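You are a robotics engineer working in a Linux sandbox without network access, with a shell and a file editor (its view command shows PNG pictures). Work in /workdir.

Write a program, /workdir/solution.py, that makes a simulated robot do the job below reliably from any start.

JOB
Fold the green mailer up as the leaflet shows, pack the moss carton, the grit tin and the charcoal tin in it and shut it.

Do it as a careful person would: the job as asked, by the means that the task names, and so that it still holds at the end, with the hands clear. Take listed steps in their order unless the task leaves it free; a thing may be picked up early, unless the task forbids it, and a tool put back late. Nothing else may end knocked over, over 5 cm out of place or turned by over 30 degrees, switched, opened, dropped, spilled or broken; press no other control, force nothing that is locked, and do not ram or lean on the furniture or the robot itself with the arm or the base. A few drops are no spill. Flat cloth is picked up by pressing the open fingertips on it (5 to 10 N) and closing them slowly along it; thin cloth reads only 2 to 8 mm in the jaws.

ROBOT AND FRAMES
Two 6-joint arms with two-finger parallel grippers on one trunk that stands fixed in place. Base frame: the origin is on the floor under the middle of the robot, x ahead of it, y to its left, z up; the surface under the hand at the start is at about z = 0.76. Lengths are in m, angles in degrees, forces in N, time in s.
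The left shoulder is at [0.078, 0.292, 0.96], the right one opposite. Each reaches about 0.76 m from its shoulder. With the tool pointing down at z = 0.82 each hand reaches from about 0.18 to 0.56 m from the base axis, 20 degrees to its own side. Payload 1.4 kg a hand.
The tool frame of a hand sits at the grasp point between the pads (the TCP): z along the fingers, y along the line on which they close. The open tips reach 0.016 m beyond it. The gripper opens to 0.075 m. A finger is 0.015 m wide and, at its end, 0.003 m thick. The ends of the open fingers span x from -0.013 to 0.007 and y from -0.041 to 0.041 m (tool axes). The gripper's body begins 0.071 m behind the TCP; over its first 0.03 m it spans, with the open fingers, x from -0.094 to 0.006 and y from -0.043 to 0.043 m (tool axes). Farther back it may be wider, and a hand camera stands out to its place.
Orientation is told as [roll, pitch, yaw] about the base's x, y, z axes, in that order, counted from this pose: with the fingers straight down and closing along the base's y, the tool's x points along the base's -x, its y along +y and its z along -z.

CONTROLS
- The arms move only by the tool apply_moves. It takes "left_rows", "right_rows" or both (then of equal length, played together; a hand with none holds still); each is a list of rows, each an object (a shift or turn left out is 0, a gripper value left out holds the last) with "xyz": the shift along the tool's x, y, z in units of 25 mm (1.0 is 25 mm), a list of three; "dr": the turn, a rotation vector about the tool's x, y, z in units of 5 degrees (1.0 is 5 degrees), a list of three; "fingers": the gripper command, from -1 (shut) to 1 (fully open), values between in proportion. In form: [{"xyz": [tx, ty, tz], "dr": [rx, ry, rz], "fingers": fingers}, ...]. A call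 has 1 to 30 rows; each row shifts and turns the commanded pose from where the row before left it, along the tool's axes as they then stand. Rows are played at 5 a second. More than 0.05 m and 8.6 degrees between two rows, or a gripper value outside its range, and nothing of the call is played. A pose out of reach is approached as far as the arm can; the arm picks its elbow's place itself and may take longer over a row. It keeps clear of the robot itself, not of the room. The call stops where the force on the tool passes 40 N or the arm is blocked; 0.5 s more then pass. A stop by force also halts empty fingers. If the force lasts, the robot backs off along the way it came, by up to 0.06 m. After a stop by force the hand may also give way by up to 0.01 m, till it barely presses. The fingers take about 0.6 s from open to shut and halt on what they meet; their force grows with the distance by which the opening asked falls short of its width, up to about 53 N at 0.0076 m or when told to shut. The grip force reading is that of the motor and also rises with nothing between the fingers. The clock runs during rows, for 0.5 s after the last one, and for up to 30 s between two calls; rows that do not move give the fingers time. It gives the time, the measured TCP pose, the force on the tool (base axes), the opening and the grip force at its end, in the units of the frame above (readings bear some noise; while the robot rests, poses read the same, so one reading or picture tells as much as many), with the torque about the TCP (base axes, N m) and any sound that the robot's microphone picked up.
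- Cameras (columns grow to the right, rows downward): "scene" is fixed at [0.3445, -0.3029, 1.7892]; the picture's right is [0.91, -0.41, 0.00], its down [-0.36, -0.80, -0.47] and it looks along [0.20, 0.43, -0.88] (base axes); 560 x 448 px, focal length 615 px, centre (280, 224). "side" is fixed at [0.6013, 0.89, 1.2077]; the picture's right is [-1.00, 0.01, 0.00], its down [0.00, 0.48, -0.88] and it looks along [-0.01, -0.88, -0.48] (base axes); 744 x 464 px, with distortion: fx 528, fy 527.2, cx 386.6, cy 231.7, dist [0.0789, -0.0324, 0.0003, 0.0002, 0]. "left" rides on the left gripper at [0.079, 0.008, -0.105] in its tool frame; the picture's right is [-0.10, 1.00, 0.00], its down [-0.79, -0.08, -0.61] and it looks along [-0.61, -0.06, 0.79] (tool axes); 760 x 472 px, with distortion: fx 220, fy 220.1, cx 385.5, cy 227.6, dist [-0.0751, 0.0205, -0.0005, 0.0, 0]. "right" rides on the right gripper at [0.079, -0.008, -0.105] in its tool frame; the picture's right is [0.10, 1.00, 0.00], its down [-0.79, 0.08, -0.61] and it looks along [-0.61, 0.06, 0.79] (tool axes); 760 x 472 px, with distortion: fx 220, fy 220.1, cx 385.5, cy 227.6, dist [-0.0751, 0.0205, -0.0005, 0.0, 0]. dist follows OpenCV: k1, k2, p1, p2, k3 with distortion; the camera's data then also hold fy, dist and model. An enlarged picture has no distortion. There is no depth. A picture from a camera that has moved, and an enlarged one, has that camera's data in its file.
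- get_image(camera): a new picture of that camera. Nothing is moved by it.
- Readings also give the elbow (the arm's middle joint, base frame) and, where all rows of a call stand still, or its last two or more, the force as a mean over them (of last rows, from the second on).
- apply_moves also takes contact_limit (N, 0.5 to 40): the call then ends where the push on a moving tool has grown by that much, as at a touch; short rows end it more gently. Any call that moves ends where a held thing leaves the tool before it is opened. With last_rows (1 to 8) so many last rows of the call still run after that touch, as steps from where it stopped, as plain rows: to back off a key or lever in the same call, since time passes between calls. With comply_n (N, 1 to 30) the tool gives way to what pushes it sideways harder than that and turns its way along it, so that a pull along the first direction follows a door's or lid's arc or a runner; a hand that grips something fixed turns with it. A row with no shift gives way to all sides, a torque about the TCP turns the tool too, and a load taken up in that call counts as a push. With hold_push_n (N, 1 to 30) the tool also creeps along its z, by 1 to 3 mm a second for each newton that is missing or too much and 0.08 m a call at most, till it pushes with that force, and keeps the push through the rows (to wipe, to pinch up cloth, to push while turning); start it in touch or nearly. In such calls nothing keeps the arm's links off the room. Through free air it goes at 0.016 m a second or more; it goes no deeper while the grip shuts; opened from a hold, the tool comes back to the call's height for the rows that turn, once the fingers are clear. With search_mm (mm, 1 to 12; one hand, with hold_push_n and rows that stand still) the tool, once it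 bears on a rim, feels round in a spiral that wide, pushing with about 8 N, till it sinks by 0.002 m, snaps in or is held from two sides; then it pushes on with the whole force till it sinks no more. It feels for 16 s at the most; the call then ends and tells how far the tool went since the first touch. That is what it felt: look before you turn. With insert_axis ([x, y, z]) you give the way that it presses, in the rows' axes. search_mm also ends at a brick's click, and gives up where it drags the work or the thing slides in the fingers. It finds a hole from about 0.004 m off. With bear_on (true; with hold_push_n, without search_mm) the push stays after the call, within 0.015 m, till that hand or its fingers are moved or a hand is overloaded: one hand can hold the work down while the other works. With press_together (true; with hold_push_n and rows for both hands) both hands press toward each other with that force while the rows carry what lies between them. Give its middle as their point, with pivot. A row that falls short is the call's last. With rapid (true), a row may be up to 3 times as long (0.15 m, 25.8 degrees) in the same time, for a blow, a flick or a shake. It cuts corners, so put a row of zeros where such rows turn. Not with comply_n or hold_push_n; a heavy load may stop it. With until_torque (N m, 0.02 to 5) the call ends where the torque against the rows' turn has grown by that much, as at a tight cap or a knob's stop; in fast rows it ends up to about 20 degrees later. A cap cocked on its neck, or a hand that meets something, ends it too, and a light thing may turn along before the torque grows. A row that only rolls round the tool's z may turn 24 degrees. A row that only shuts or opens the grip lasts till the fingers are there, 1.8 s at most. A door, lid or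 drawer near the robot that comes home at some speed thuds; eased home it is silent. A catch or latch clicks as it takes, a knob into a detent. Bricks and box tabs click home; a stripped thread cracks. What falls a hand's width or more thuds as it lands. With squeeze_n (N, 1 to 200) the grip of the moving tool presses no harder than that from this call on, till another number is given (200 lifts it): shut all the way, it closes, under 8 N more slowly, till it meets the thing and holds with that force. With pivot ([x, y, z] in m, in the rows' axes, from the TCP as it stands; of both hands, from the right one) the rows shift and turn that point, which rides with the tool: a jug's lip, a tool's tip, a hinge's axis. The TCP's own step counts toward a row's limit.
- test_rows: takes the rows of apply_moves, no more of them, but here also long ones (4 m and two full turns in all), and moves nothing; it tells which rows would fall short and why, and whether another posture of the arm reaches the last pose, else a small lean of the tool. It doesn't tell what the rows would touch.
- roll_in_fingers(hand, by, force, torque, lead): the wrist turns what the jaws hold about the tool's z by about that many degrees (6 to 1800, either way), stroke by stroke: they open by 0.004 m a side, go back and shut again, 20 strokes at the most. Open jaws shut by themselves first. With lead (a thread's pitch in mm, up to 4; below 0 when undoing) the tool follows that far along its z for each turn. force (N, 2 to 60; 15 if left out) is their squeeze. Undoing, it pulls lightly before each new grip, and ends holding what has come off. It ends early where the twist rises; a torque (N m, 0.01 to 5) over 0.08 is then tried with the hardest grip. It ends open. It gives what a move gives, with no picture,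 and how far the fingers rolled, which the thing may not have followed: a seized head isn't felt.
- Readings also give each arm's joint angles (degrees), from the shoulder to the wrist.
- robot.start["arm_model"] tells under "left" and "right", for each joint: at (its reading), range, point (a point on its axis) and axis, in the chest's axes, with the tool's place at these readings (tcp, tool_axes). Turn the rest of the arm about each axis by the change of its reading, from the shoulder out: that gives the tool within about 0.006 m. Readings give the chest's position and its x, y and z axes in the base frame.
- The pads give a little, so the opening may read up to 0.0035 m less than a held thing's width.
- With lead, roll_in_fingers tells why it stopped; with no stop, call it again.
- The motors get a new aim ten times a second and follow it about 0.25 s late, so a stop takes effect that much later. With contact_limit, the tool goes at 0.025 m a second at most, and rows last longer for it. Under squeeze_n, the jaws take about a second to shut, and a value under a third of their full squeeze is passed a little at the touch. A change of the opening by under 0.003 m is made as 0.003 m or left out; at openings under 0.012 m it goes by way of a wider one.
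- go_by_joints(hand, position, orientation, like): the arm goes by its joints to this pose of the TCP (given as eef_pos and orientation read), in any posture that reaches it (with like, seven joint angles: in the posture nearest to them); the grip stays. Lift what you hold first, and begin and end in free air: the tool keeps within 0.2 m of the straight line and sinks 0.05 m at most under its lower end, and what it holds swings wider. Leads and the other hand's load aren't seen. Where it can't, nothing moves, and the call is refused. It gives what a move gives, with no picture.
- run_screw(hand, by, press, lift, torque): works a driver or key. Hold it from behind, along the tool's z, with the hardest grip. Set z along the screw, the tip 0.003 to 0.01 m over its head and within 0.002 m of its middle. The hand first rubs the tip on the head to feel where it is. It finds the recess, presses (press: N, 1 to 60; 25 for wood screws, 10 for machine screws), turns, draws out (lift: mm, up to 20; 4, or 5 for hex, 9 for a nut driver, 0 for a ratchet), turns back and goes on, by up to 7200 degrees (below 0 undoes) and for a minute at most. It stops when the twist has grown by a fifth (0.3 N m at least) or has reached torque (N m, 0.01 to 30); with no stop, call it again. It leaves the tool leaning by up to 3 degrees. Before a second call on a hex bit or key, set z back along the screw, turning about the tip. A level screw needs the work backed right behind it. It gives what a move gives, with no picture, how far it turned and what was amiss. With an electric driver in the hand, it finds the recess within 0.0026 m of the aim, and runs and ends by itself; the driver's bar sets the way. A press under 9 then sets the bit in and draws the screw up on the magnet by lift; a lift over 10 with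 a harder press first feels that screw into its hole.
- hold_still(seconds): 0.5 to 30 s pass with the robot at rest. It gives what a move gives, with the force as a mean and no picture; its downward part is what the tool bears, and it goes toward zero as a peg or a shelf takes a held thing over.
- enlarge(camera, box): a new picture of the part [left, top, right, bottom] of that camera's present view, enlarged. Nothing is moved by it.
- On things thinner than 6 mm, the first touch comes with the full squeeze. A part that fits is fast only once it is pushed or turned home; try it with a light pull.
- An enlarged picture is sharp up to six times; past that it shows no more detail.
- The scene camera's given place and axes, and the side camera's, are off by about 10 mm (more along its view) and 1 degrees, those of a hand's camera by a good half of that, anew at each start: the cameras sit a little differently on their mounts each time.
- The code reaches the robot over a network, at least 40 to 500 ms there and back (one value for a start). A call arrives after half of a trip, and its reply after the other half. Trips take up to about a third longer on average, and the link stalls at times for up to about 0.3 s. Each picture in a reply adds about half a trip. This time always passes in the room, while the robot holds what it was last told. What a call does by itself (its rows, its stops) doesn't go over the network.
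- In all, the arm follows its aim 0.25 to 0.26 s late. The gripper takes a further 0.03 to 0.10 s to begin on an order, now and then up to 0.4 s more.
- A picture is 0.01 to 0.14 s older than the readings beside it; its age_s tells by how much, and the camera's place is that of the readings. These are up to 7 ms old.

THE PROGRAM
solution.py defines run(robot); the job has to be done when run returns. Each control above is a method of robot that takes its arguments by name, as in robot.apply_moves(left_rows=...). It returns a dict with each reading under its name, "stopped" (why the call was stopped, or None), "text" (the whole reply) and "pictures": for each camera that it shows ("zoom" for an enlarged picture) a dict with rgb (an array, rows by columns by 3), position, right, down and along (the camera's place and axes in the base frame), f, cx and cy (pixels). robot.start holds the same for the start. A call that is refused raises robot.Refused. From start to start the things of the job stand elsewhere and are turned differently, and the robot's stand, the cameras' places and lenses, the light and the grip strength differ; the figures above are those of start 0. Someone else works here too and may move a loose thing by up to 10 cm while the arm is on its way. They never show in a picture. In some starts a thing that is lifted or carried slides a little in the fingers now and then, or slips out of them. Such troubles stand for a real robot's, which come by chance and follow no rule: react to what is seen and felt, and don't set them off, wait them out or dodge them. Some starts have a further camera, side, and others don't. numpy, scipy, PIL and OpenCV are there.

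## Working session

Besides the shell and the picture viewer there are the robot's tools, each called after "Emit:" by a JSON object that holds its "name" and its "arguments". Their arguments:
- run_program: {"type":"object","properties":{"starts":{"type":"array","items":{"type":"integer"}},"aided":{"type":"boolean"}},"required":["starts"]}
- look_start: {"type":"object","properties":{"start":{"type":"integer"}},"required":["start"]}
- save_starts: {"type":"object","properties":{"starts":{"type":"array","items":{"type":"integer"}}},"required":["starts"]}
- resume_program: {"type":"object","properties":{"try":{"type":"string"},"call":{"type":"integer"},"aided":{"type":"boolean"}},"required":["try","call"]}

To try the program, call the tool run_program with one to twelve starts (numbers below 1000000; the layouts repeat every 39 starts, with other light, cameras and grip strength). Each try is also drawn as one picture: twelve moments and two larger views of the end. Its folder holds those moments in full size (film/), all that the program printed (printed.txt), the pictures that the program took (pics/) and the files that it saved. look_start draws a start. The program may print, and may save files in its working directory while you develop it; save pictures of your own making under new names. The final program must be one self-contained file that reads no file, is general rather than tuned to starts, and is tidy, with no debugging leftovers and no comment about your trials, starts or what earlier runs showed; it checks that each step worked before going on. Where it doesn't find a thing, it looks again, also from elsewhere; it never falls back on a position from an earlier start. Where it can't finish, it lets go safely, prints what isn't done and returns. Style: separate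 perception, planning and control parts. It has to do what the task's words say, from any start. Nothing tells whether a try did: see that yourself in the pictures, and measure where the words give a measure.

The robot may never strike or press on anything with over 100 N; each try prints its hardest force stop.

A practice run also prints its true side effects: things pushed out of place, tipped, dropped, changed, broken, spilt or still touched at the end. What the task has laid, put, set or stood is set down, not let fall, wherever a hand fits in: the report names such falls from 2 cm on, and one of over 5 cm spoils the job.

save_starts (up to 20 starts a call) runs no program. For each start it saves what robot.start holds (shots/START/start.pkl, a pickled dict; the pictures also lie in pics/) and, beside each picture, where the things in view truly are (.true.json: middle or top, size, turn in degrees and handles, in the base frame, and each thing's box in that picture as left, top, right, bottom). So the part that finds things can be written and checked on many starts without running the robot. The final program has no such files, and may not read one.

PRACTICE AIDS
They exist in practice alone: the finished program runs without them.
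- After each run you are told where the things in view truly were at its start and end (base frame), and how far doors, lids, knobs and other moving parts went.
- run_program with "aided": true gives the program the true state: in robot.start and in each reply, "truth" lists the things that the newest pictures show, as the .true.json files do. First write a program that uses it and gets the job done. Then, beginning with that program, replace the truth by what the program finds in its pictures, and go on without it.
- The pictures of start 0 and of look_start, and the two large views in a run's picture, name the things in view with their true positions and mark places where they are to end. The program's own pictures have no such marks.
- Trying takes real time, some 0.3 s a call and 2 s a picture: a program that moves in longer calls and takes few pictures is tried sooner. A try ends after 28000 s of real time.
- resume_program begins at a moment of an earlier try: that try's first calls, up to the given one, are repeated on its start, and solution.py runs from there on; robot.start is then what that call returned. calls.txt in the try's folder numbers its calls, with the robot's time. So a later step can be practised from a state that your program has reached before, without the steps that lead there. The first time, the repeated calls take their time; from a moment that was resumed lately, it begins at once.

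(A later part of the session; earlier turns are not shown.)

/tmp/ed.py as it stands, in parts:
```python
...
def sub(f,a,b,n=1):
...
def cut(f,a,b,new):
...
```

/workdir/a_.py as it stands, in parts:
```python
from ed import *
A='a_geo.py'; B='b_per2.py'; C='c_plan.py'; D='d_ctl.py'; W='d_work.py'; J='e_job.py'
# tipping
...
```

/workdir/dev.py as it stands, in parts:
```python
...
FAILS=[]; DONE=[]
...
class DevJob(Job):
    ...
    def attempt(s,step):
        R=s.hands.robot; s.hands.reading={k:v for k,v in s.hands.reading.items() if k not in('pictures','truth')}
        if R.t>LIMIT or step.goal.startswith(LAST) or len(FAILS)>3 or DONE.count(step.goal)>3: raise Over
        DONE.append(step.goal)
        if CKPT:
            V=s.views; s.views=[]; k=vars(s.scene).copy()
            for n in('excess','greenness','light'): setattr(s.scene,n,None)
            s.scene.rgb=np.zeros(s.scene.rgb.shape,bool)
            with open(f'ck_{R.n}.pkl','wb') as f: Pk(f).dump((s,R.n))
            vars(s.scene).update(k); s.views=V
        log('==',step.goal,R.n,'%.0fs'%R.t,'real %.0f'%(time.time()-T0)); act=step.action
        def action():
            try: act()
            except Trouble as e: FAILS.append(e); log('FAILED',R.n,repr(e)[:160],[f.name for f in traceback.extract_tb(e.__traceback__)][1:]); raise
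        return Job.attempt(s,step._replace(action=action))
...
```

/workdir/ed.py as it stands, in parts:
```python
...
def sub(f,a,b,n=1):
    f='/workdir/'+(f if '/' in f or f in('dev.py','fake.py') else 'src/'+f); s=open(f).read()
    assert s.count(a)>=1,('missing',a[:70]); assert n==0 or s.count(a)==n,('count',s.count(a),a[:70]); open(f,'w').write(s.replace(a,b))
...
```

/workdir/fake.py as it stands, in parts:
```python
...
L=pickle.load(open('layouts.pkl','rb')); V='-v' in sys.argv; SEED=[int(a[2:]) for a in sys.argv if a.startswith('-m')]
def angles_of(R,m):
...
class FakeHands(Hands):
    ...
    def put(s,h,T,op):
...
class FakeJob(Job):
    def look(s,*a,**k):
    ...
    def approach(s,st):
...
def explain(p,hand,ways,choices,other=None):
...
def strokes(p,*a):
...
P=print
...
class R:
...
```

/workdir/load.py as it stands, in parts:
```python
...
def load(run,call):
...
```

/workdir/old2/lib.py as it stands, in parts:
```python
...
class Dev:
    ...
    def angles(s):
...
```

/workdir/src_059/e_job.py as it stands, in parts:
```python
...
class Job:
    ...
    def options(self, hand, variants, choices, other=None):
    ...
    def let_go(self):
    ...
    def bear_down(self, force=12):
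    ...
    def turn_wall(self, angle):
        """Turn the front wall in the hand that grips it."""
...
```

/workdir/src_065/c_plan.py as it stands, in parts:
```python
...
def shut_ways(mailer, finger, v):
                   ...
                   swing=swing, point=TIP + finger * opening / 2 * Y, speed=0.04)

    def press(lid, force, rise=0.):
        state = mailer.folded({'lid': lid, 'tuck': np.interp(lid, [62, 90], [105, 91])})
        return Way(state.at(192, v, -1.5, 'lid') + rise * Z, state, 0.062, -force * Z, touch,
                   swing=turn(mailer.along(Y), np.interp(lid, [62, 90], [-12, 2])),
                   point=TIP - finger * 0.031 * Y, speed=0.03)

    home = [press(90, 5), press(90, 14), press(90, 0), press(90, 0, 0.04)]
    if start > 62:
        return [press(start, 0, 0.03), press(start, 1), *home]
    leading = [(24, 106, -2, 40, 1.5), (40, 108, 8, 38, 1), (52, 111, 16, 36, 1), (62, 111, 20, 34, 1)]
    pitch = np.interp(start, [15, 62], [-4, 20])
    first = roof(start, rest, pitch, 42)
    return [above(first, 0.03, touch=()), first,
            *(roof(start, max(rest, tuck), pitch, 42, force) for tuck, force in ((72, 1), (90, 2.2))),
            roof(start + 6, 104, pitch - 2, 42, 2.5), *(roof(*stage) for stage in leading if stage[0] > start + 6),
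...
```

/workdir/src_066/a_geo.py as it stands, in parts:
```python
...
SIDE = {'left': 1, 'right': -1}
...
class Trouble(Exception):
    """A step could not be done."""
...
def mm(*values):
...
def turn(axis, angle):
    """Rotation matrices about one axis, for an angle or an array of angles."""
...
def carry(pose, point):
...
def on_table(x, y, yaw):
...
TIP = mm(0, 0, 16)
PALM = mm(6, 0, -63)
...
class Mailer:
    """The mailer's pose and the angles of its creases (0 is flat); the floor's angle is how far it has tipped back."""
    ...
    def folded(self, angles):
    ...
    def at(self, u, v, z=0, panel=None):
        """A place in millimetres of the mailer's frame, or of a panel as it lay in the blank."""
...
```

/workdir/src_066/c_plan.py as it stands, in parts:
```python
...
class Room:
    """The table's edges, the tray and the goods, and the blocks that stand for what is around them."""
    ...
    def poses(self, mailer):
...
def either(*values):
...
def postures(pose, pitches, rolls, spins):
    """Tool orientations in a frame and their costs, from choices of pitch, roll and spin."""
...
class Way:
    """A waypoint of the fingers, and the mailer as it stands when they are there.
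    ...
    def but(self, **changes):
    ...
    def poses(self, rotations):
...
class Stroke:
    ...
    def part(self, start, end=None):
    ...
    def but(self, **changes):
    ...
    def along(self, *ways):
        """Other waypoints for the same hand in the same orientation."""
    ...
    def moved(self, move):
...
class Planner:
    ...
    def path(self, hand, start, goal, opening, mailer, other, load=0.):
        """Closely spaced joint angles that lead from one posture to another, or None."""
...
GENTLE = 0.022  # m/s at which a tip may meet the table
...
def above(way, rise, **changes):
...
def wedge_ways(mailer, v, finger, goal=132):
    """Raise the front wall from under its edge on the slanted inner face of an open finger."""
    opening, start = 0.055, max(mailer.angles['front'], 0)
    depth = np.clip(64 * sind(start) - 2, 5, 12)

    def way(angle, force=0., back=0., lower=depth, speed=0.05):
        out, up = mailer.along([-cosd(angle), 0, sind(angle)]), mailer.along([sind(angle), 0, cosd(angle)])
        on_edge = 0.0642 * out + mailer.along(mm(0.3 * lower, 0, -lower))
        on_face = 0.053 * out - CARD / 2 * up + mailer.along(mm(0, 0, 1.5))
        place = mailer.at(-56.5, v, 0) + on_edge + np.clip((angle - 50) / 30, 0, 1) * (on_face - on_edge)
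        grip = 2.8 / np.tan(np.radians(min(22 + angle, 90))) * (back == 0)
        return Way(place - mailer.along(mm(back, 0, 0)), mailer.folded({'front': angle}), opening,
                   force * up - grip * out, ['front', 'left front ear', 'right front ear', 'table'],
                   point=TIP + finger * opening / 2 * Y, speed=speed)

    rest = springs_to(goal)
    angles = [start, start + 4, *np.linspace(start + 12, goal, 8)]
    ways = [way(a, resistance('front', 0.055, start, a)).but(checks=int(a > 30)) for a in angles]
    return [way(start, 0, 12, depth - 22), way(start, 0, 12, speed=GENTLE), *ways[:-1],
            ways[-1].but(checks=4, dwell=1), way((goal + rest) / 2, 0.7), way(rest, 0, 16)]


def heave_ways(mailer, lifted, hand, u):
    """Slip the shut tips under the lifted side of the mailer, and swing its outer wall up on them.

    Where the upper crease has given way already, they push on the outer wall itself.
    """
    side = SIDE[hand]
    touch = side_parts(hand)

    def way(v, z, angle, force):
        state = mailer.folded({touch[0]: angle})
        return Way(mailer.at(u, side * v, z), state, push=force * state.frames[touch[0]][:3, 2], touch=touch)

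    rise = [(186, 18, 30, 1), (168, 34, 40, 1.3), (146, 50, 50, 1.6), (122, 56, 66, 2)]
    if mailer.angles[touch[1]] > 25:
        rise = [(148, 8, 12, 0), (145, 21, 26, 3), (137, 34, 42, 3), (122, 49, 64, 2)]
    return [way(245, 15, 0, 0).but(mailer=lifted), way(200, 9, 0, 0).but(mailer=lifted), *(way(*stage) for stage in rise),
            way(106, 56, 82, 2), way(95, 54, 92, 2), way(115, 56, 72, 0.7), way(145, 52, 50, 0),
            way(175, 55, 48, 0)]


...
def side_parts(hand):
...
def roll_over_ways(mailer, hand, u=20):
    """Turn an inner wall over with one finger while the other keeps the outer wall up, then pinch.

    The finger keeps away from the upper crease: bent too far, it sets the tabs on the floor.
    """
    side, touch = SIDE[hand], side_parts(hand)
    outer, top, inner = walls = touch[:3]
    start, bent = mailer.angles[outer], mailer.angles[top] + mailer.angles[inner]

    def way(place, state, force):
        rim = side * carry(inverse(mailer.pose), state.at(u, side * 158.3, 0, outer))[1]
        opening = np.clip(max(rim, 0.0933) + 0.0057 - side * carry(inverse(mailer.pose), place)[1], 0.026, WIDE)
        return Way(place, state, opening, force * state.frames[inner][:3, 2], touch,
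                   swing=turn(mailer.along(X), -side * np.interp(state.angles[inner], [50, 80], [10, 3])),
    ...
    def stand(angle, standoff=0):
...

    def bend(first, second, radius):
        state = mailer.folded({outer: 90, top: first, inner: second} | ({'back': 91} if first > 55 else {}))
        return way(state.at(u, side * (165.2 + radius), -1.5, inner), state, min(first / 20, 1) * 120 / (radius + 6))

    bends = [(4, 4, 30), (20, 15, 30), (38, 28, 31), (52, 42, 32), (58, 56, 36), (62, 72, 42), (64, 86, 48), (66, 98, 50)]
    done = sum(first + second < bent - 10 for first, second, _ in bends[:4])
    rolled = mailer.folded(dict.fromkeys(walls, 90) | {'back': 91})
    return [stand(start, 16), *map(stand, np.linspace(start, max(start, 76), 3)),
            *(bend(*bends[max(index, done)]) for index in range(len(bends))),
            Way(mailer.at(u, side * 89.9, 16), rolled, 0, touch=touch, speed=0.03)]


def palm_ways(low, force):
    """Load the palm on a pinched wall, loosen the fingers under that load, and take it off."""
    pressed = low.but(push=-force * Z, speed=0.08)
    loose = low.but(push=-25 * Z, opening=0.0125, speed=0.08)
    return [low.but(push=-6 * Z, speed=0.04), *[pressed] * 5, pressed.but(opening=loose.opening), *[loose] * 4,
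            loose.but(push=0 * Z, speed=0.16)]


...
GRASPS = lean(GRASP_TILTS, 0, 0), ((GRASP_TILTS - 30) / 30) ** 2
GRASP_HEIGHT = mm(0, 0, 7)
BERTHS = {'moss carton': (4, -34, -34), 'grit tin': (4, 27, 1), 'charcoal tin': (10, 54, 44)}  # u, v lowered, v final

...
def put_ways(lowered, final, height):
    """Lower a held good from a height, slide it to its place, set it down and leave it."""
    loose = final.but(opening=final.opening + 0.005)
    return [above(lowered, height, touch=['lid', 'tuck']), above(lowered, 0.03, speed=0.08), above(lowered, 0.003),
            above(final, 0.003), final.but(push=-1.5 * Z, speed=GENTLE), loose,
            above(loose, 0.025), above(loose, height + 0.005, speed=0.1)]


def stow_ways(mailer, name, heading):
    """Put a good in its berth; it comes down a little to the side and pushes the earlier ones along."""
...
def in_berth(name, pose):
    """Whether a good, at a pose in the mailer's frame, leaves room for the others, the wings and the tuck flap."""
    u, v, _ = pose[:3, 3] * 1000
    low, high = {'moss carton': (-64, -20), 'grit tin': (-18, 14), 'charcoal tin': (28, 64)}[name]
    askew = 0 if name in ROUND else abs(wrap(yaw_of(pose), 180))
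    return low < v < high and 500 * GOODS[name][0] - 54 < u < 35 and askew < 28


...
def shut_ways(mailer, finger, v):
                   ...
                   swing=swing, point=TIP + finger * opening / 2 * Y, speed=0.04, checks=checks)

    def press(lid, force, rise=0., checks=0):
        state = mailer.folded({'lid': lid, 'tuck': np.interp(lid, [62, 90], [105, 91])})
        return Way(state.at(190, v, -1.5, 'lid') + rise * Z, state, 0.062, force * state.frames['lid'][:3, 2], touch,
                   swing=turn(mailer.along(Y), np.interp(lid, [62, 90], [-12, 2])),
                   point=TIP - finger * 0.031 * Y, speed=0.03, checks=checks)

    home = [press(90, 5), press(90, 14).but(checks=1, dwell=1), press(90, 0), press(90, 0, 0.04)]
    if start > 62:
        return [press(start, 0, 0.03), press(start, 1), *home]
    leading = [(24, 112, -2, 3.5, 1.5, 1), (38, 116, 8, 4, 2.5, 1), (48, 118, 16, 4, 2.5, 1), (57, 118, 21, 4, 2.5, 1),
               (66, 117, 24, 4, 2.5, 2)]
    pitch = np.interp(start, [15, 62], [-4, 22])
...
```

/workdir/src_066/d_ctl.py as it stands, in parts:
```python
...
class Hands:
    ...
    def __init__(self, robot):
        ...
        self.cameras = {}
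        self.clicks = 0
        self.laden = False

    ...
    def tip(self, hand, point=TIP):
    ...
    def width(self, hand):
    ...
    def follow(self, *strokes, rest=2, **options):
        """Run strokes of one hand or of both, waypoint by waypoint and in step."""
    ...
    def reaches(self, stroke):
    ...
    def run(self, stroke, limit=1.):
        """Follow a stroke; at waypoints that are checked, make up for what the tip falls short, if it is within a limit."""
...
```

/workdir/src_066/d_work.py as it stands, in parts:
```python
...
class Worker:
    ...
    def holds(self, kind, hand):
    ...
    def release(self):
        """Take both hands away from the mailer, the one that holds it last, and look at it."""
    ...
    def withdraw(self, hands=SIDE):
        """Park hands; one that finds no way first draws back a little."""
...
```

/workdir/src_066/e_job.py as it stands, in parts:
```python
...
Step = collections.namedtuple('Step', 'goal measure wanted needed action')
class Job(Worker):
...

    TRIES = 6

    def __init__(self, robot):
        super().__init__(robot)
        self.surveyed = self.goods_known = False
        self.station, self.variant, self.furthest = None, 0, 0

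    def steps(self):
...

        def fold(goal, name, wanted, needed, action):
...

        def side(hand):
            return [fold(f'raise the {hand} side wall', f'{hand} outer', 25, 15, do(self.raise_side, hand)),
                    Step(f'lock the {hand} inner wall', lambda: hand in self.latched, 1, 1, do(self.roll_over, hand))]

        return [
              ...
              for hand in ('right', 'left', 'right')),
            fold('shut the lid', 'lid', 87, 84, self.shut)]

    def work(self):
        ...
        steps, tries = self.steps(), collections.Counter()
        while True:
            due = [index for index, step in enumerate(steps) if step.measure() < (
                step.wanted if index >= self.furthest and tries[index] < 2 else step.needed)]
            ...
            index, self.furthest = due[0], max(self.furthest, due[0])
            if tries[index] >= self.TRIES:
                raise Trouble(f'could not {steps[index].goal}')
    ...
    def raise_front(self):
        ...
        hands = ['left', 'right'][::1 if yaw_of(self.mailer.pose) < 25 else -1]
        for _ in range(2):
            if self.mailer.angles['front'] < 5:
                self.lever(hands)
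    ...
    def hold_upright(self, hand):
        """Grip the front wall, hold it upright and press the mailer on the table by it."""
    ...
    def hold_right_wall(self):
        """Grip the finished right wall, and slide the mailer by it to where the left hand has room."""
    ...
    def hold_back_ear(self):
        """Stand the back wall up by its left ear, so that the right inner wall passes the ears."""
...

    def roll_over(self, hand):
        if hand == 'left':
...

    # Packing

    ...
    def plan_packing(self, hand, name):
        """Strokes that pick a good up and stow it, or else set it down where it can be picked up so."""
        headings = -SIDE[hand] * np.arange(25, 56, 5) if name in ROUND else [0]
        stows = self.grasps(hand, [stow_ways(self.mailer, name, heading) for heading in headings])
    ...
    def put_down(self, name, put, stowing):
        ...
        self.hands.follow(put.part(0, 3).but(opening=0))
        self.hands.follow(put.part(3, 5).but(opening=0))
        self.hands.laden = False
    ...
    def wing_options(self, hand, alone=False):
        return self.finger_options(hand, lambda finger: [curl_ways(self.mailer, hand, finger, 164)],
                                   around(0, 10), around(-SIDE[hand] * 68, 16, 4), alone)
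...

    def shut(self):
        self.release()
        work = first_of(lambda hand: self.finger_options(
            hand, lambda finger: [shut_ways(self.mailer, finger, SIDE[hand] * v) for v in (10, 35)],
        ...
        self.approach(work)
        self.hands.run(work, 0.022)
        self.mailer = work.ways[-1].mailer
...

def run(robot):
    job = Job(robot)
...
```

```bash
cd /workdir; export OMP_NUM_THREADS=1; cat > /tmp/e1.py <<'E'
import sys; sys.path.insert(0,'/workdir')
from ed import *
# --- roll over / latch
sub('c_plan.py','''    The finger keeps away from the upper crease: bent too far, it sets the tabs on the floor.
    """''','''    The finger keeps away from the upper crease: bent too far, it sets the tabs on the floor.
    A wall that has been rolled before and has sagged outward is first stood up from behind.
    """''')
sub('c_plan.py','''    def bend(first, second, radius):''','''    def scoop(angle, out=0, rise=0):
        state = mailer.folded({outer: angle})
        return Way(state.at(u, side * 138, -2, outer) + mailer.along(mm(0, side * out, rise)), state, 0.07,
                   2 * (out == 0) * state.frames[outer][:3, 2], touch, swing=turn(mailer.along(X), -side * 35),
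                   point=TIP + side * 0.035 * Y, speed=0.05)

    def bend(first, second, radius):''')
cut('c_plan.py','''    return [stand(start, 16), *map(stand''','''def palm_ways''','''    standing = [stand(start, 16), *map(stand, np.linspace(start, max(start, 76), 3))]
    if bent > 80 and start < 78:
        standing = [scoop(start, 18, 40), scoop(start, 18), scoop((start + 90) / 2), scoop(90)]
    *bending, last = (bend(*bends[max(index, done)]) for index in range(len(bends)))
    return [*standing, *bending, last.but(checks=2),
            Way(mailer.at(u, side * 89.9, 16), rolled, 0, -3 * Z, touch, speed=0.03)]


''')
cut('e_job.py','''    def roll_over(self, hand):''','''    # Packing''','''    def lock_side(self, hand):
        if not self.hands.clicks:
            self.roll_over(hand)
        if not self.hands.clicks:
            raise Trouble('the tabs have not clicked into their slots')
        self.latched.add(hand)
        self.hands.clicks = 0
        self.mailer = self.mailer.folded(dict.fromkeys(side_parts(hand), 90) | {'front': 89, 'back': 90})
        self.release()

    def roll_over(self, hand):
        if hand == 'left':
            self.hold_right_wall()
            self.bear_down()
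        elif self.mailer.angles['right top'] + self.mailer.angles['right inner'] < 90:
            self.hold_upright('left')
        else:
            self.release()
            self.hold_back_ear()
        ears = {f'{hand} {end} ear': 90 for end in ('front', 'back')}
        work = self.options(hand, [roll_over_ways(self.mailer.folded(ears), hand)],
                            postures(self.mailer.pose, either(44), either(0), either(0)))[0]
        self.approach(work)
        self.hands.follow(work.part(0, 8))
        self.mailer = self.mailer.folded(ears | {f'{hand} outer': 88, f'{hand} top': 65, f'{hand} inner': 35})
        if self.holds('upright', 'left'):
            self.let_go()
            self.look()
            self.hold_back_ear()
        else:
            self.look()
        work = work.along(*roll_over_ways(self.mailer, hand))
        self.hands.run(work.part(8, -1))
        self.latch(work.part(-1))

    def latch(self, pinch):
        """Pinch a rolled wall and press on it with the palm till both tabs click, and leave it."""
        hands, hand, way = self.hands, pinch.hand, pinch.ways[0].but(push=0 * Z)
        low = way.but(place=carry(pinch.poses[0], PALM) + 0.001 * Z, point=PALM, speed=0.06)
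        deeper = [above(way, -angle / 2000, swing=turn(self.mailer.along(Y), angle)) for angle in (14, 10, 6, 0)]
        deep = next((deep for deep in deeper if hands.reaches(pinch.along(deep))), way)
        hands.follow(pinch, rest=4)
        for attempt, (squeeze, force) in enumerate(((6, 20), (4, 23), (6, 22), (9, 24))):
            if attempt == 2:
                hands.follow(pinch.along(low.but(opening=0.034), low.but(opening=0.034, push=-14 * Z)), rest=4)
            for lower in (deep, deep.but(push=-4 * Z)):
                if hands.width(hand) > 0.0115 and hands.reaches(pinch.along(lower)):
                    hands.follow(pinch.along(way.but(opening=0.04), lower.but(opening=0.04), lower), rest=4)
            if not 0.007 < hands.width(hand) < 0.0115:
                break
            with contextlib.suppress(Bump):
                hands.follow(pinch.along(*palm_ways(low, force)), rest=0, squeeze_n=squeeze)
            if hands.clicks >= 2:
                break
            if self.holds('ear', 'left'):
                self.turn_wall('back', (-3, 0, 4, 0)[attempt])
                self.bear_down(8)
            hands.follow(pinch.along(low), rest=4, squeeze_n=200)
        hands.follow(pinch.along(low.but(opening=0.016), way.but(opening=0.03)), squeeze_n=200)
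        hands.follow(pinch.along(above(way, 0.07, opening=0.03, speed=0.08)))

''')
sub('e_job.py','do(self.roll_over, hand))]','do(self.lock_side, hand))]')
sub('d_ctl.py','''        self.clicks = 0
''','''        self.clicks = 0  # heard since the last wall was locked
''')
# --- packing and wings
sub('c_plan.py',"'charcoal tin': (10, 54, 44)}","'charcoal tin': (4, 55, 45)}")
sub('c_plan.py',"above(final, 0.003), final.but(","above(final, 0.003, checks=3), final.but(")
sub('c_plan.py',"{'moss carton': (-64, -20), 'grit tin': (-18, 14), 'charcoal tin': (28, 64)}","{'moss carton': (-64, -20), 'grit tin': (-18, 14), 'charcoal tin': (28, 56)}")
sub('e_job.py',"np.arange(25, 56, 5)","np.arange(45, 61, 5)")
sub('e_job.py',"self.hands.follow(put.part(3, 5).but(opening=0))","self.hands.run(put.part(3, 5).but(opening=0))")
sub('e_job.py',"finger, 164)","finger, 157)")
# --- shut
sub('c_plan.py',"press(90, 14).but(checks=1, dwell=1), press(90, 0)","press(90, 14), press(90, 0)")
cut('e_job.py','''        self.hands.run(work, 0.022)''','''def run(robot)''','''        self.hands.run(work.part(0, -4), 0.022)
        self.hands.follow(work.part(-4, -2), rest=7)
        pressed = work.ways[-3]
        gap = (self.hands.tip(work.hand, pressed.point) - pressed.place)[2]
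        self.hands.follow(work.part(-2))
        self.mailer = pressed.mailer
        self.withdraw()
        self.look('lid', 'tuck')
        if self.mailer.angles['lid'] > 70:
            self.closed = gap < 0.01
            self.mailer = pressed.mailer.moved(self.mailer.pose).folded({'lid': np.clip(93 - 800 * gap, 70, 90)})


''')
sub('e_job.py','''    def shut(self):
''','''    def shut(self):
        """Press the lid home. Touch tells whether it got there, and sight whether it has stayed down."""
''')
sub('e_job.py',"fold('shut the lid', 'lid', 87, 84, self.shut)]","Step('shut the lid', lambda: self.closed, 1, 1, self.shut)]")
sub('e_job.py',"self.surveyed = self.goods_known = False","self.surveyed = self.goods_known = self.closed = False")
cut('e_job.py','''        while True:
            due =''','''            if tries[index] >=''','''        while not self.closed:
            index = next(index for index, step in enumerate(steps) if step.measure() < (
                step.wanted if index >= self.furthest and tries[index] < 2 else step.needed))
            self.furthest = max(self.furthest, index)
''')
sub('e_job.py',"TRIES = 6","TRIES = 8")
# --- front wall
cut('c_plan.py','''    return [way(start, 0, 12, depth - 22)''','''def heave_ways''','''    landed, under = (first.but(push=first.push - 2.5 * Z) for first in (way(start, 0, 12, speed=GENTLE), ways[0]))
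    return [way(start, 0, 12, depth - 22), landed, under, *ways[1:-1],
            ways[-1].but(checks=4, dwell=1), way((goal + rest) / 2, 0.7), way(rest, 0, 16)]


''')
sub('e_job.py','''        for _ in range(2):
            if self.mailer.angles['front'] < 5:''','''        for least in (8, 5):
            if self.mailer.angles['front'] < least:''')
E
python3 /tmp/e1.py; sed -n 1,200p fake.py | cut -c1-220 | head -90; cat fall
```

```text
# offline kinematic stand-in: python3 fake.py STARTS [-v] [-e] [-mSEED]
import sys,pickle,time,traceback,glob
exec(''.join(open(f).read() for f in sorted(glob.glob('src/*.py'))))
from scipy.spatial.transform import Rotation as Rot
np.set_printoptions(suppress=True,linewidth=200,precision=1)
L=pickle.load(open('layouts.pkl','rb')); V='-v' in sys.argv; SEED=[int(a[2:]) for a in sys.argv if a.startswith('-m')]
def angles_of(R,m):
    R=m.pose[:3,:3].T@R@Arm.DOWN; a=Rot.from_matrix(R).as_euler('YXZ',degrees=True); return np.round([-a[0],a[1],a[2]]).astype(int).tolist()
class FakeHands(Hands):
    t=0; thing=.0025
    def put(s,h,T,op):
        e=Rot.from_matrix(T[:3,:3]@Arm.DOWN).as_euler('xyz',degrees=True); s.reading=dict(s.reading); s.reading.update({h+'_orientation':e,h+'_eef_pos':T[:3,3],h+'_opening':max(op,s.thing)})
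    def view(s,*a): return None
    def anchor(s,*a): pass
    def grip(s,h,o,rest=4,**k):
        t=s.thing; s.thing=.066 if k.get('squeeze_n')==12 else t; Hands.grip(s,h,o,rest,**k); s.thing=t
    def play(s,steps,rest=2,**o):
        s.t+=.2*(max(map(len,steps.values()))+rest)+.8
        for h,a in steps.items():
            for q,op in a:
                T=s.arms[h].forward(q); d=difference(s.aim[h],T); assert norm(d[:3])<.05 and norm(d[3:])<8.6,d
                s.aim[h]=T; s.opening[h]=op
            s.put(h,T,op)
    def follow(s,*st,**k):
        t=s.thing
        if any(x.ways[-1].mailer is not None and x.ways[-1].mailer.angles[x.hand+' inner']==90 and x.hand+' inner' in x.ways[-1].touch for x in st): s.thing=.0087
        Hands.follow(s,*st,**k)
        if any(x.ways[-1].point is PALM for x in st): s.clicks+=2
        for x in st: a=s.arms[x.hand]; q=a.joints_at(x.poses[-1]); s.put(x.hand,a.forward(q-a.SAG*sum(a.torques(q,-x.ways[-1].push))),x.ways[-1].opening)
        s.thing=t
def locate_good(v,n,p,*a): j.hands.thing=GOODS[n][1]; return p,1
class FakeJob(Job):
    def look(s,*a,**k):
        if not s.hands.laden: s.hands.thing=.0025
    def find_goods(s): pass
    def survey(s):
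        for h in SIDE: s.park(h)
        s.mailer=Mailer(s.lay['blank']); s.planner.room=Room(s.lay['front'],s.lay['left']); s.room.tray=s.lay['tray']; s.hands.cameras['scene']=1
        s.room.goods={n:frame(turn(Z,y),[*c[:2],.726]) for n,(c,y) in s.lay['goods'].items()}
        g=np.random.default_rng([*SEED,st])
        while SEED:
            m=s.mailer.moved(frame(place=[*unit(g.normal(0,1,2))*g.uniform(.04,.1),0])@s.mailer.pose@frame(turn(Z,g.normal(0,10)))); o=EDGES.placed(m,Z)[0]
            if s.room.clearance(m)>0 and m.pose[0,3]>s.room.front+.06 and o[:,0].max()<s.room.front+.55 and o[:,1].max()<s.room.left+.02: s.mailer=m; break
    def go(s,hand,pose,*a,**k):
        Job.go(s,hand,pose,*a,**k)
    def approach(s,st):
        if V: print('    ',st.hand[0],np.round(carry(inverse(s.mailer.pose),st.ways[1].place)*1000),angles_of(st.rotation,s.mailer),'m %.1f'%(st.margin*1000))
        s.worst=min(s.worst,st.margin); Job.approach(s,st)
        if '-f' in sys.argv: s.note+=' %s%.0f'%(st.hand[0],max(norm(w.push) for w in st.ways))
    def pick_up(s,n,st): s.worst=min(s.worst,st.margin); return Job.pick_up(s,n,st)
    def put_down(s,n,st,k): s.worst=min(s.worst,st.margin); s.note+='' if k else '*'; return Job.put_down(s,n,st,k)
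    def attempt(s,step):
        if any(a.startswith('-u') and step.goal.startswith(a[2:]) for a in sys.argv): raise Trouble('')
        s.worst=.099; t=time.time(); s.note=''; act=step.action
        def action():
            try: act()
            except Trouble as e:
                s.note+='!'+traceback.extract_tb(sys.exc_info()[2])[-2].name+':'+traceback.extract_tb(sys.exc_info()[2])[-1].name
                if '-e' in sys.argv:
                    for a in CALLS[-2:]: P('  !',step.goal,a[0],explain(s.planner,*a))
                raise
        if V: P(step.goal)
        r=Job.attempt(s,step._replace(action=action)); t=time.time()-t
        if s.note or s.worst<-.003 or t>6: out.append('%s%s%s%s'%(''.join(w[0] for w in step.goal.split() if w!='the')[:4],s.note,'' if s.worst>-.003 else '%.0f'%(s.worst*1000),'/%.0fs'%t if t>6 else ''))
        return r
def explain(p,hand,ways,choices,other=None):
    arm=p.arms[hand]; R=choices[0]; T={}
    for i,w in enumerate(ways):
        P=w.poses(R); q=arm.joints_at(P); T[i,'reach']=np.minimum(arm.leeway(arm.motor_aim(P,w.push,w.point)),arm.leeway(q))/1000-.005
        q=np.nan_to_num(q); c,r=arm.balls(q,w.opening); need=r+p.keep
        for n,b in zip(['table','beam','bench','rtab','leaf','tray'],[p.room.table]+p.room.around+p.room.on_tray):
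            T[i,n]=(b.gaps(c)-need)[:,FINGERS if 'table' in w.touch and n in('table','tray') else 0:].min(1)
        for n,f in w.mailer.frames.items():
            l=(c-f[:3,3])@f[:3,:3]; g=np.hypot(np.maximum(PANELS[n].outside(l),0),l[...,2])-CARD/2-need
            if n not in w.touch: T[i,n+'/f']=g[:,:FINGERS].min(1)
            T[i,n]=g[:,FINGERS:].min(1)
        if other is not None: T[i,'arm']=sphere_gaps(c,r,*other)-p.APART
    K=list(T); M=np.array([T[k] for k in K]); b=M.min(0).argmax()
    return 'best %s: '%angles_of(R[b],ways[0].mailer)+' '.join('%d:%s=%.0f'%(*K[i],M[i,b]*1000) for i in np.argsort(M[:,b])[:5])
_st=Planner.strokes; CALLS=[]
def strokes(p,*a):
    CALLS.append(a); return _st(p,*a)
Planner.strokes=strokes
P=print
if not V: print=lambda *a,**k:None
class R:
    def hold_still(s,seconds): j.hands.t+=seconds; return j.hands.reading
for st in map(int,sys.argv[1].split(',')):
    r=R(); r.start=pickle.load(open(f'shots/{st}/start.pkl','rb')); j=FakeJob(r); j.hands.__class__=FakeHands; j.lay=L[st]; out=[]
    try: j.work(); j.release()
#!/bin/bash
export OMP_NUM_THREADS=1
(python3 fake.py 0,2,4,6,8,10,12,14,16,18,20,22,24 "$@" > f1.txt 2>&1 & python3 fake.py 1,3,5,7,9,11,13,15,17,19,21,23 "$@" > f2.txt 2>&1; wait); cat f1.txt f2.txt | cut -c1-220
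```

```bash
cd /workdir; export OMP_NUM_THREADS=1; cat >> /tmp/scoop.py <<'E'
E
sed -e 's/^for st in map(int,sys.argv\[1\]/_ro=Job.roll_over\ndef ro(s,h):\n    s.mailer=s.mailer.folded({h+" outer":57,h+" top":58,h+" inner":55,"back":88}); _ro(s,h)\nJob.roll_over=ro\n&/' fake.py > /tmp/fake_scoop.py
(python3 fake.py 0,4,6,11,12 -e > f1.txt 2>&1 & python3 /tmp/fake_scoop.py 0,1,5,11 -e -ufind\ the\ goods > f2.txt 2>&1; wait); cat f1.txt; echo; cut -c1-250 f2.txt
```

```text
0 [431. 105.] 722s lriw-5 lliw-5 pct* pct-7/17s
4 [410. -55.] 659s lriw-5 lliw-5 pmc-4 pct-8
6 [392. 110.] 685s tlbe-6 lriw-5 rlsw-5 lliw-5 pct-7
11 [410.  70.] 684s rfw/8s lriw-5 lliw-5 pgt-5 pct-7
12 [410.  25.] 688s tlbe-6 lriw-5 lliw-5 pct-7 blw-3

0 [431. 105.] 453s lriw-5 lliw-5 FAILED 
1 [400. -40.] 444s tlbe-3 lriw-5 lliw-5 FAILED 
5 [410. 115.] 448s lriw-5 lliw-5 FAILED 
11 [410.  70.] 448s rfw/8s lriw-5 lliw-5 FAILED 
```

```bash
cd /workdir; export OMP_NUM_THREADS=1; sed -e '/^for st in map(int/,$d' fake.py > /tmp/fb.py; cat >> /tmp/fb.py <<'E'
r=R(); r.start=pickle.load(open('shots/0/start.pkl','rb')); j=FakeJob(r); j.lay=L[0]; j.planner.room=Room(L[0]['front'],L[0]['left'])
A={n:90 for h in SIDE for n in side_parts(h)}|{'front':89,'back':90}
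for (x,y),lid in (((.41,.07),8),((.40,-.04),8),((.41,.07),15),((.38,.2),8)):
    j.mailer=Mailer(on_table(x,y,0),A|{'lid':lid}); P(x,y,lid)
    for u in (-4,0,4,10):
        BERTHS['charcoal tin']=(u,55,45); row=[]
        for hd in (30,35,40,45,50,55,60):
            w=stow_ways(j.mailer,'charcoal tin',-(-1)*hd); S=j.planner.strokes('right',w,GRASPS,None)
            row.append('%d:%s'%(hd,'%.1f@%d'%(S[0].margin*1000,angles_of(S[0].rotation,Mailer(np.eye(4)))[0]) if S else '-'))
        P('  u',u,*row)
    BERTHS['charcoal tin']=(4,55,45)
    P(explain(j.planner,'right',stow_ways(j.mailer,'charcoal tin',45),GRASPS))
E
python3 /tmp/fb.py 0
```

```text
0.41 0.07 8
  u -4 30:- 35:- 40:- 45:- 50:- 55:- 60:-
  u 0 30:- 35:- 40:- 45:- 50:- 55:- 60:-
  u 4 30:- 35:- 40:- 45:- 50:- 55:- 60:-
  u 10 30:- 35:- 40:- 45:- 50:- 55:- 60:-
best [40, 0, 0]: 7:tuck=-14 0:tuck=-14 5:front/f=-13 4:front/f=-12 2:front/f=-10
0.4 -0.04 8
  u -4 30:- 35:- 40:- 45:- 50:- 55:- 60:-
  u 0 30:- 35:- 40:- 45:- 50:- 55:- 60:-
  u 4 30:- 35:- 40:- 45:- 50:- 55:- 60:-
  u 10 30:- 35:- 40:- 45:- 50:- 55:- 60:-
best [40, 0, 0]: 7:tuck=-14 0:tuck=-14 5:front/f=-13 4:front/f=-12 3:tuck=-10
0.41 0.07 15
  u -4 30:- 35:- 40:- 45:- 50:- 55:- 60:-
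  u 0 30:- 35:- 40:- 45:- 50:- 55:- 60:-
  u 4 30:- 35:- 40:- 45:- 50:- 55:- 60:-
  u 10 30:- 35:- 40:- 45:- 50:- 55:- 60:-
best [40, 0, 0]: 4:tuck=-23 5:tuck=-23 3:tuck=-23 2:tuck=-22 1:lid=-19
0.38 0.2 8
  u -4 30:- 35:- 40:- 45:- 50:- 55:- 60:-
  u 0 30:- 35:- 40:- 45:- 50:- 55:- 60:-
  u 4 30:- 35:- 40:- 45:- 50:- 55:- 60:-
  u 10 30:- 35:- 40:- 45:- 50:- 55:- 60:-
best [40, 0, 0]: 7:tuck=-14 0:tuck=-14 5:front/f=-13 4:front/f=-12 2:front/f=-10
```

```bash
cd /workdir; export OMP_NUM_THREADS=1; python3 - <<'E'
from ed import *
sub('c_plan.py',"'charcoal tin': (4, 55, 45)}","'charcoal tin': (10, 55, 45)}")
sub('e_job.py',"np.arange(45, 61, 5)","np.arange(25, 56, 5)")
sub('dev.py',"len(FAILS)>3 or DONE.count(step.goal)>3","len(FAILS)>6 or DONE.count(step.goal)>4")
E
grep -h "curl_wing\|LOOK" runs/066*_start43/log.txt | tail -42 | cut -c1-200
```

```text
133 240s LOOK ag0.78 [427  47] 9 e1.0/-0.2 mv10  FR=73 BA=32
139 249s LOOK ag0.78 [427  47] 9 e0.2/-0.2 mv0  FR=72 BA=32
143 257s LOOK ag0.78 [427  47] 9 e1.4/-0.2 mv1  FR=72 BA=32
152 283s LOOK ag0.80 [426  48] 9 e0.4/-0.1 mv1  FR=72 BA=77?
160 310s LOOK ag0.82 [427  48] 9 e0.4/-0.2 mv1  FR=87 BA=77 lfe=-8 rfe=-9
167 324s LOOK ag0.85 [426  48] 9 e0.3/-0.3 mv1  FR=87? BA=77? lfe=-2(-8) rfe=-7 ro=-3? ri=3
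171 329s LOOK ag0.87 [426  48] 9 e0.3/-0.3 mv0  FR=87 BA=77 lfe=4(-8) rfe=-7 ro=-3(-0) ri=4
178 338s LOOK ag0.88 [430  50] 9 e0.1/-0.2 mv4  FR=89 BA=75 lfe=-2(-8) rfe=-7 ro=-4(0) ri=3
186 356s LOOK ag0.85 [430  50] 9 e0.3/-0.3 mv0  FR=89 BA=61 lfe=-9 lbe=86 rfe=-7 ro=-3(0) ri=3?
193 371s LOOK ag0.87 [430  50] 9 e0.4/-0.3 mv0  FR=88 BA=61 lfe=90 lbe=86 rfe=-7 ri=3?
201 385s LOOK ag0.92 [429  50] 8 e0.2/-0.4 mv1  FR=87? BA=61? lfe=91 lbe=86 li=3(-0) rfe=-7 ro=-3? ri=3
205 390s LOOK ag0.90 [430  50] 8 e0.1/-0.4 mv0  FR=87 BA=61 lfe=91 lbe=85 li=3(-0) rfe=-8 ro=-3(0) ri=3?
212 400s LOOK ag0.92 [431  49] 8 e0.9/-0.5 mv2  FR=89 BA=62 lfe=91 lbe=85 rfe=-8 ri=4?
221 418s LOOK ag0.87 [431  49] 9 e1.1/-0.3 mv0  FR=89 BA=61 lfe=91 lbe=85 rfe=-8 rbe=93
229 436s LOOK ag0.88 [431  49] 8 e1.4/-0.4 mv0  FR=89 BA=61 lfe=91 lbe=85 rfe=92 rbe=92
241 461s LOOK ag0.82 [432  50] 9 e0.3/0.1 mv3  FR=89 BA=62 lfe=91 lbe=85 rfe=92 rbe=92 ro=43 rt=5
250 478s LOOK ag0.89 [433  51] 9 e0.6/0.5 mv2  FR=89 BA=62 lfe=91 lbe=85 rfe=91 rbe=98 ro=90 rt=65 ri=30
254 483s LOOK ag0.86 [433  51] 9 e0.5/0.5 mv1  FR=89 BA=62 lfe=91? lbe=86 rfe=94 rbe=98 ro=91 rt=65 ri=30
261 494s LOOK ag0.71 [435  52] 8 e0.3/-0.4 mv4  FR=88? BA=86? lfe=91 lbe=92 rfe=89 rbe=99(92) ro=91 rt=66 ri=29
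279 523s LOOK ag0.84 [437  53] 9 e0.8/0.4 mv4  FR=89? BA=87? lfe=91 lbe=87
283 528s LOOK ag0.79 [437  53] 9 e1.1/0.5 mv0  FR=89 BA=87 lfe=90 lbe=88?
291 538s LOOK ag0.72 [409 -36] 0 e1.2/-0.4 mv5 TILT1 FR=88 BA=89 lfe=92 lbe=86?
300 556s LOOK ag0.67 [410 -39] -0 e1.2/-0.0 mv5  FR=89 BA=88? TU=4? lfe=90 lbe=86? lo=40 li=4
308 570s LOOK ag0.58 [412 -39] -0 e2.4/-0.0 mv2  FR=89? BA=89? lfe=90 lbe=91 lo=86 lt=92 li=33(11)
328 606s LOOK ag0.79 [412 -40] -1 e1.8/-0.5 mv2  FR=88 BA=90? TU=3 rw=3
339 623s LOOK ag0.75 [412 -40] -1 e1.8/-0.7 mv1  FR=89 BA=89
347 636s LOOK ag0.77 [413 -40] -0 e2.9/-0.2 mv2  FR=88 BA=90?
358 654s LOOK ag0.72 [411 -40] -0 e2.2/-0.3 mv1  FR=89 BA=89
366 668s LOOK ag0.72 [412 -41] -0 e2.6/-0.1 mv1  FR=88 BA=90?
377 691s LOOK ag0.77 [412 -43] -0 e2.8/-0.4 mv3 TILT1 FR=90 BA=89
385 706s LOOK ag0.79 [417 -42] -3 e1.9/0.1 mv10  FR=89 BA=88?
391 712s LOOK ag0.72 [417 -42] -3 e1.7/0.0 mv1  FR=90 BA=88
398 721s LOOK ag0.60 [418 -42] -3 e1.7/0.1 mv1  FR=90 BA=88
412 742s LOOK ag0.74 [419 -43] -3 e2.2/0.1 mv2  FR=89 BA=88 TU=54 lw=-3?
435 767s LOOK ag0.68 [418 -43] -3 e1.3/0.2 mv1  FR=90 BA=88? TU=54? lw=-3? rw=96
443 784s LOOK ag0.68 [420 -42] -3 e3.5/0.3 mv3  FR=88 BA=90? TU=54 rw=96
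447 790s LOOK ag0.70 [421 -42] -3 e3.7/0.2 mv0  FR=88 BA=92 LI=-4 TU=55? rw=98(95)
454 799s LOOK ag0.68 [422 -42] -3 e2.4/0.3 mv2 TILT1 FR=87 BA=91 TU=56? rw=97?
477 824s LOOK ag0.67 [420 -43] -3 e1.1/-0.0 mv3  FR=89 BA=93? LI=-5? TU=56? lw=93 rw=96?
485 840s LOOK ag0.65 [422 -43] -3 e2.2/0.4 mv3  FR=88 BA=93? LI=-4(-0) TU=56(52) lw=95 rw=96
489 846s LOOK ag0.73 [419 -42] -2 e2.1/0.7 mv4  FR=91 BA=92 LI=-4(-0) TU=56(52) lw=96 rw=94
512 878s LOOK ag0.74 [412 -41] -4 e1.7/-0.0 mv13  FR=91 BA=94? LI=91 TU=87 lw=95? rw=96
```

```bash
cd /workdir; for s in 40 44 45 54 58 59 60; do echo "-- $s"; grep -h "^== bend\|^== shut\|LOOK" runs/066*_start$s/log.txt | awk '/== bend the right wing/{p=1} p' | sed -E 's/.*LOOK.*(LI=[^ ]*).*(lw=[^ ]*).*(rw=[^ ]*).*/\1 \2 \3/; s/.*LOOK.*(rw=[^ ]*).*/\1/; s/ real.*//' | tr '\n' '|' | cut -c1-700; echo; done
```

```text
-- 40
== bend the right wing 449 788s|rw=97(94)|== bend the left wing 472 812s|rw=94|rw=94|rw=94|LI=-4? lw=93 rw=95?|== shut the lid 514 869s|LI=-5(-1) lw=94 rw=95|LI=-4 lw=92 rw=95|LI=88(91) lw=94? rw=95(91)|

-- 44
== bend the right wing 530 983s|rw=93|== bend the left wing 554 1011s|rw=96|LI=-3 lw=-3 rw=96?|rw=99(94)|rw=97|== bend the left wing 579 1058s|rw=99?|rw=97(94)|rw=97(94)|rw=97?|== shut the lid 621 1116s|LI=-3 lw=97(93) rw=97?|rw=99(94)|LI=94(76) lw=97(93) rw=97?|

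-- 45
== bend the right wing 465 779s|rw=94|== bend the left wing 488 802s|LI=-4? lw=-3? rw=95?|LI=-3 lw=-3 rw=95?|== bend the left wing 501 830s|rw=94|rw=94|rw=93?|== shut the lid 535 869s|LI=-3(0) lw=97 rw=95?|LI=-4(0) lw=97 rw=95|LI=42(76) lw=84(98) rw=95|LI=47(75) lw=85(97) rw=94?|

-- 54
== bend the right wing 486 853s|rw=93|== bend the left wing 509 877s|rw=96?|rw=95|rw=94|rw=94?|== shut the lid 551 934s|LI=-5(-1) lw=94 rw=96?|LI=-4(-1) lw=93 rw=96|LI=89(77) lw=94 rw=96?|

-- 58
== bend the right wing 420 813s|rw=96|== bend the left wing 443 842s|rw=96|rw=98(94)|rw=96|rw=96?|== shut the lid 486 905s|LI=-3 lw=96 rw=97|LI=-3(-0) lw=95 rw=96|LI=86(77) lw=96? rw=97|== shut the lid 523 968s|LI=85(77) lw=96 rw=97|LI=86(92) lw=96? rw=97(92)|

-- 59
== bend the right wing 483 874s|rw=94|== bend the left wing 506 903s|LI=-8? lw=-3 rw=95|rw=95|LI=-7? lw=-3? rw=95|LI=-8? lw=95 rw=95?|== shut the lid 548 962s|LI=-10? lw=95 rw=96|LI=-9(-6) lw=94 rw=96|LI=89? lw=95(90) rw=96|

-- 60
== bend the right wing 442 783s|rw=95|== bend the left wing 465 810s|rw=96|rw=95|rw=96|LI=-7? lw=96 rw=94?|== shut the lid 507 868s|LI=-9? lw=96 rw=97|LI=-8(-4) lw=96 rw=97|LI=86? lw=96(92) rw=97?|== shut the lid 544 925s|LI=82(91) lw=96? rw=97(92)|LI=86? lw=96(92) rw=97?|
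```

```bash
cd /workdir; export OMP_NUM_THREADS=1; python3 - <<'E'
from ed import *
sub('e_job.py',"finger, 157)","finger, 156)")
E
./mk end 1400; (python3 fake.py 1,7 -e > f1.txt 2>&1 & cd /tmp/devtest; rm -f *; timeout 200 python3 /tmp/devtest.py x; grep -v "KEY\|TXT" log.txt | tail -5 | cut -c1-200; wait); cat /workdir/f1.txt; rm -rf src_067; cp -r src src_067
```

```text
  RECOVER 91
   92 ease l [-140   42  -24] err [-0.1 -0.  -0. ] P [ 0. -0. -0.] op 2.5 
97 120s LOOK ag0.90 [420 115] -18 e50.0/0.0 mv0  
101 123s LOOK ag0.90 [420 115] -18 e50.0/0.0 mv0  
OVER 101 123s real 7
1 [400. -40.] 678s tlbe-3 lriw-5 lliw-5 pct-5
7 [410. -20.] 677s lriw-5 lliw-5 pgt-4/7s pct-5 blw-3
```

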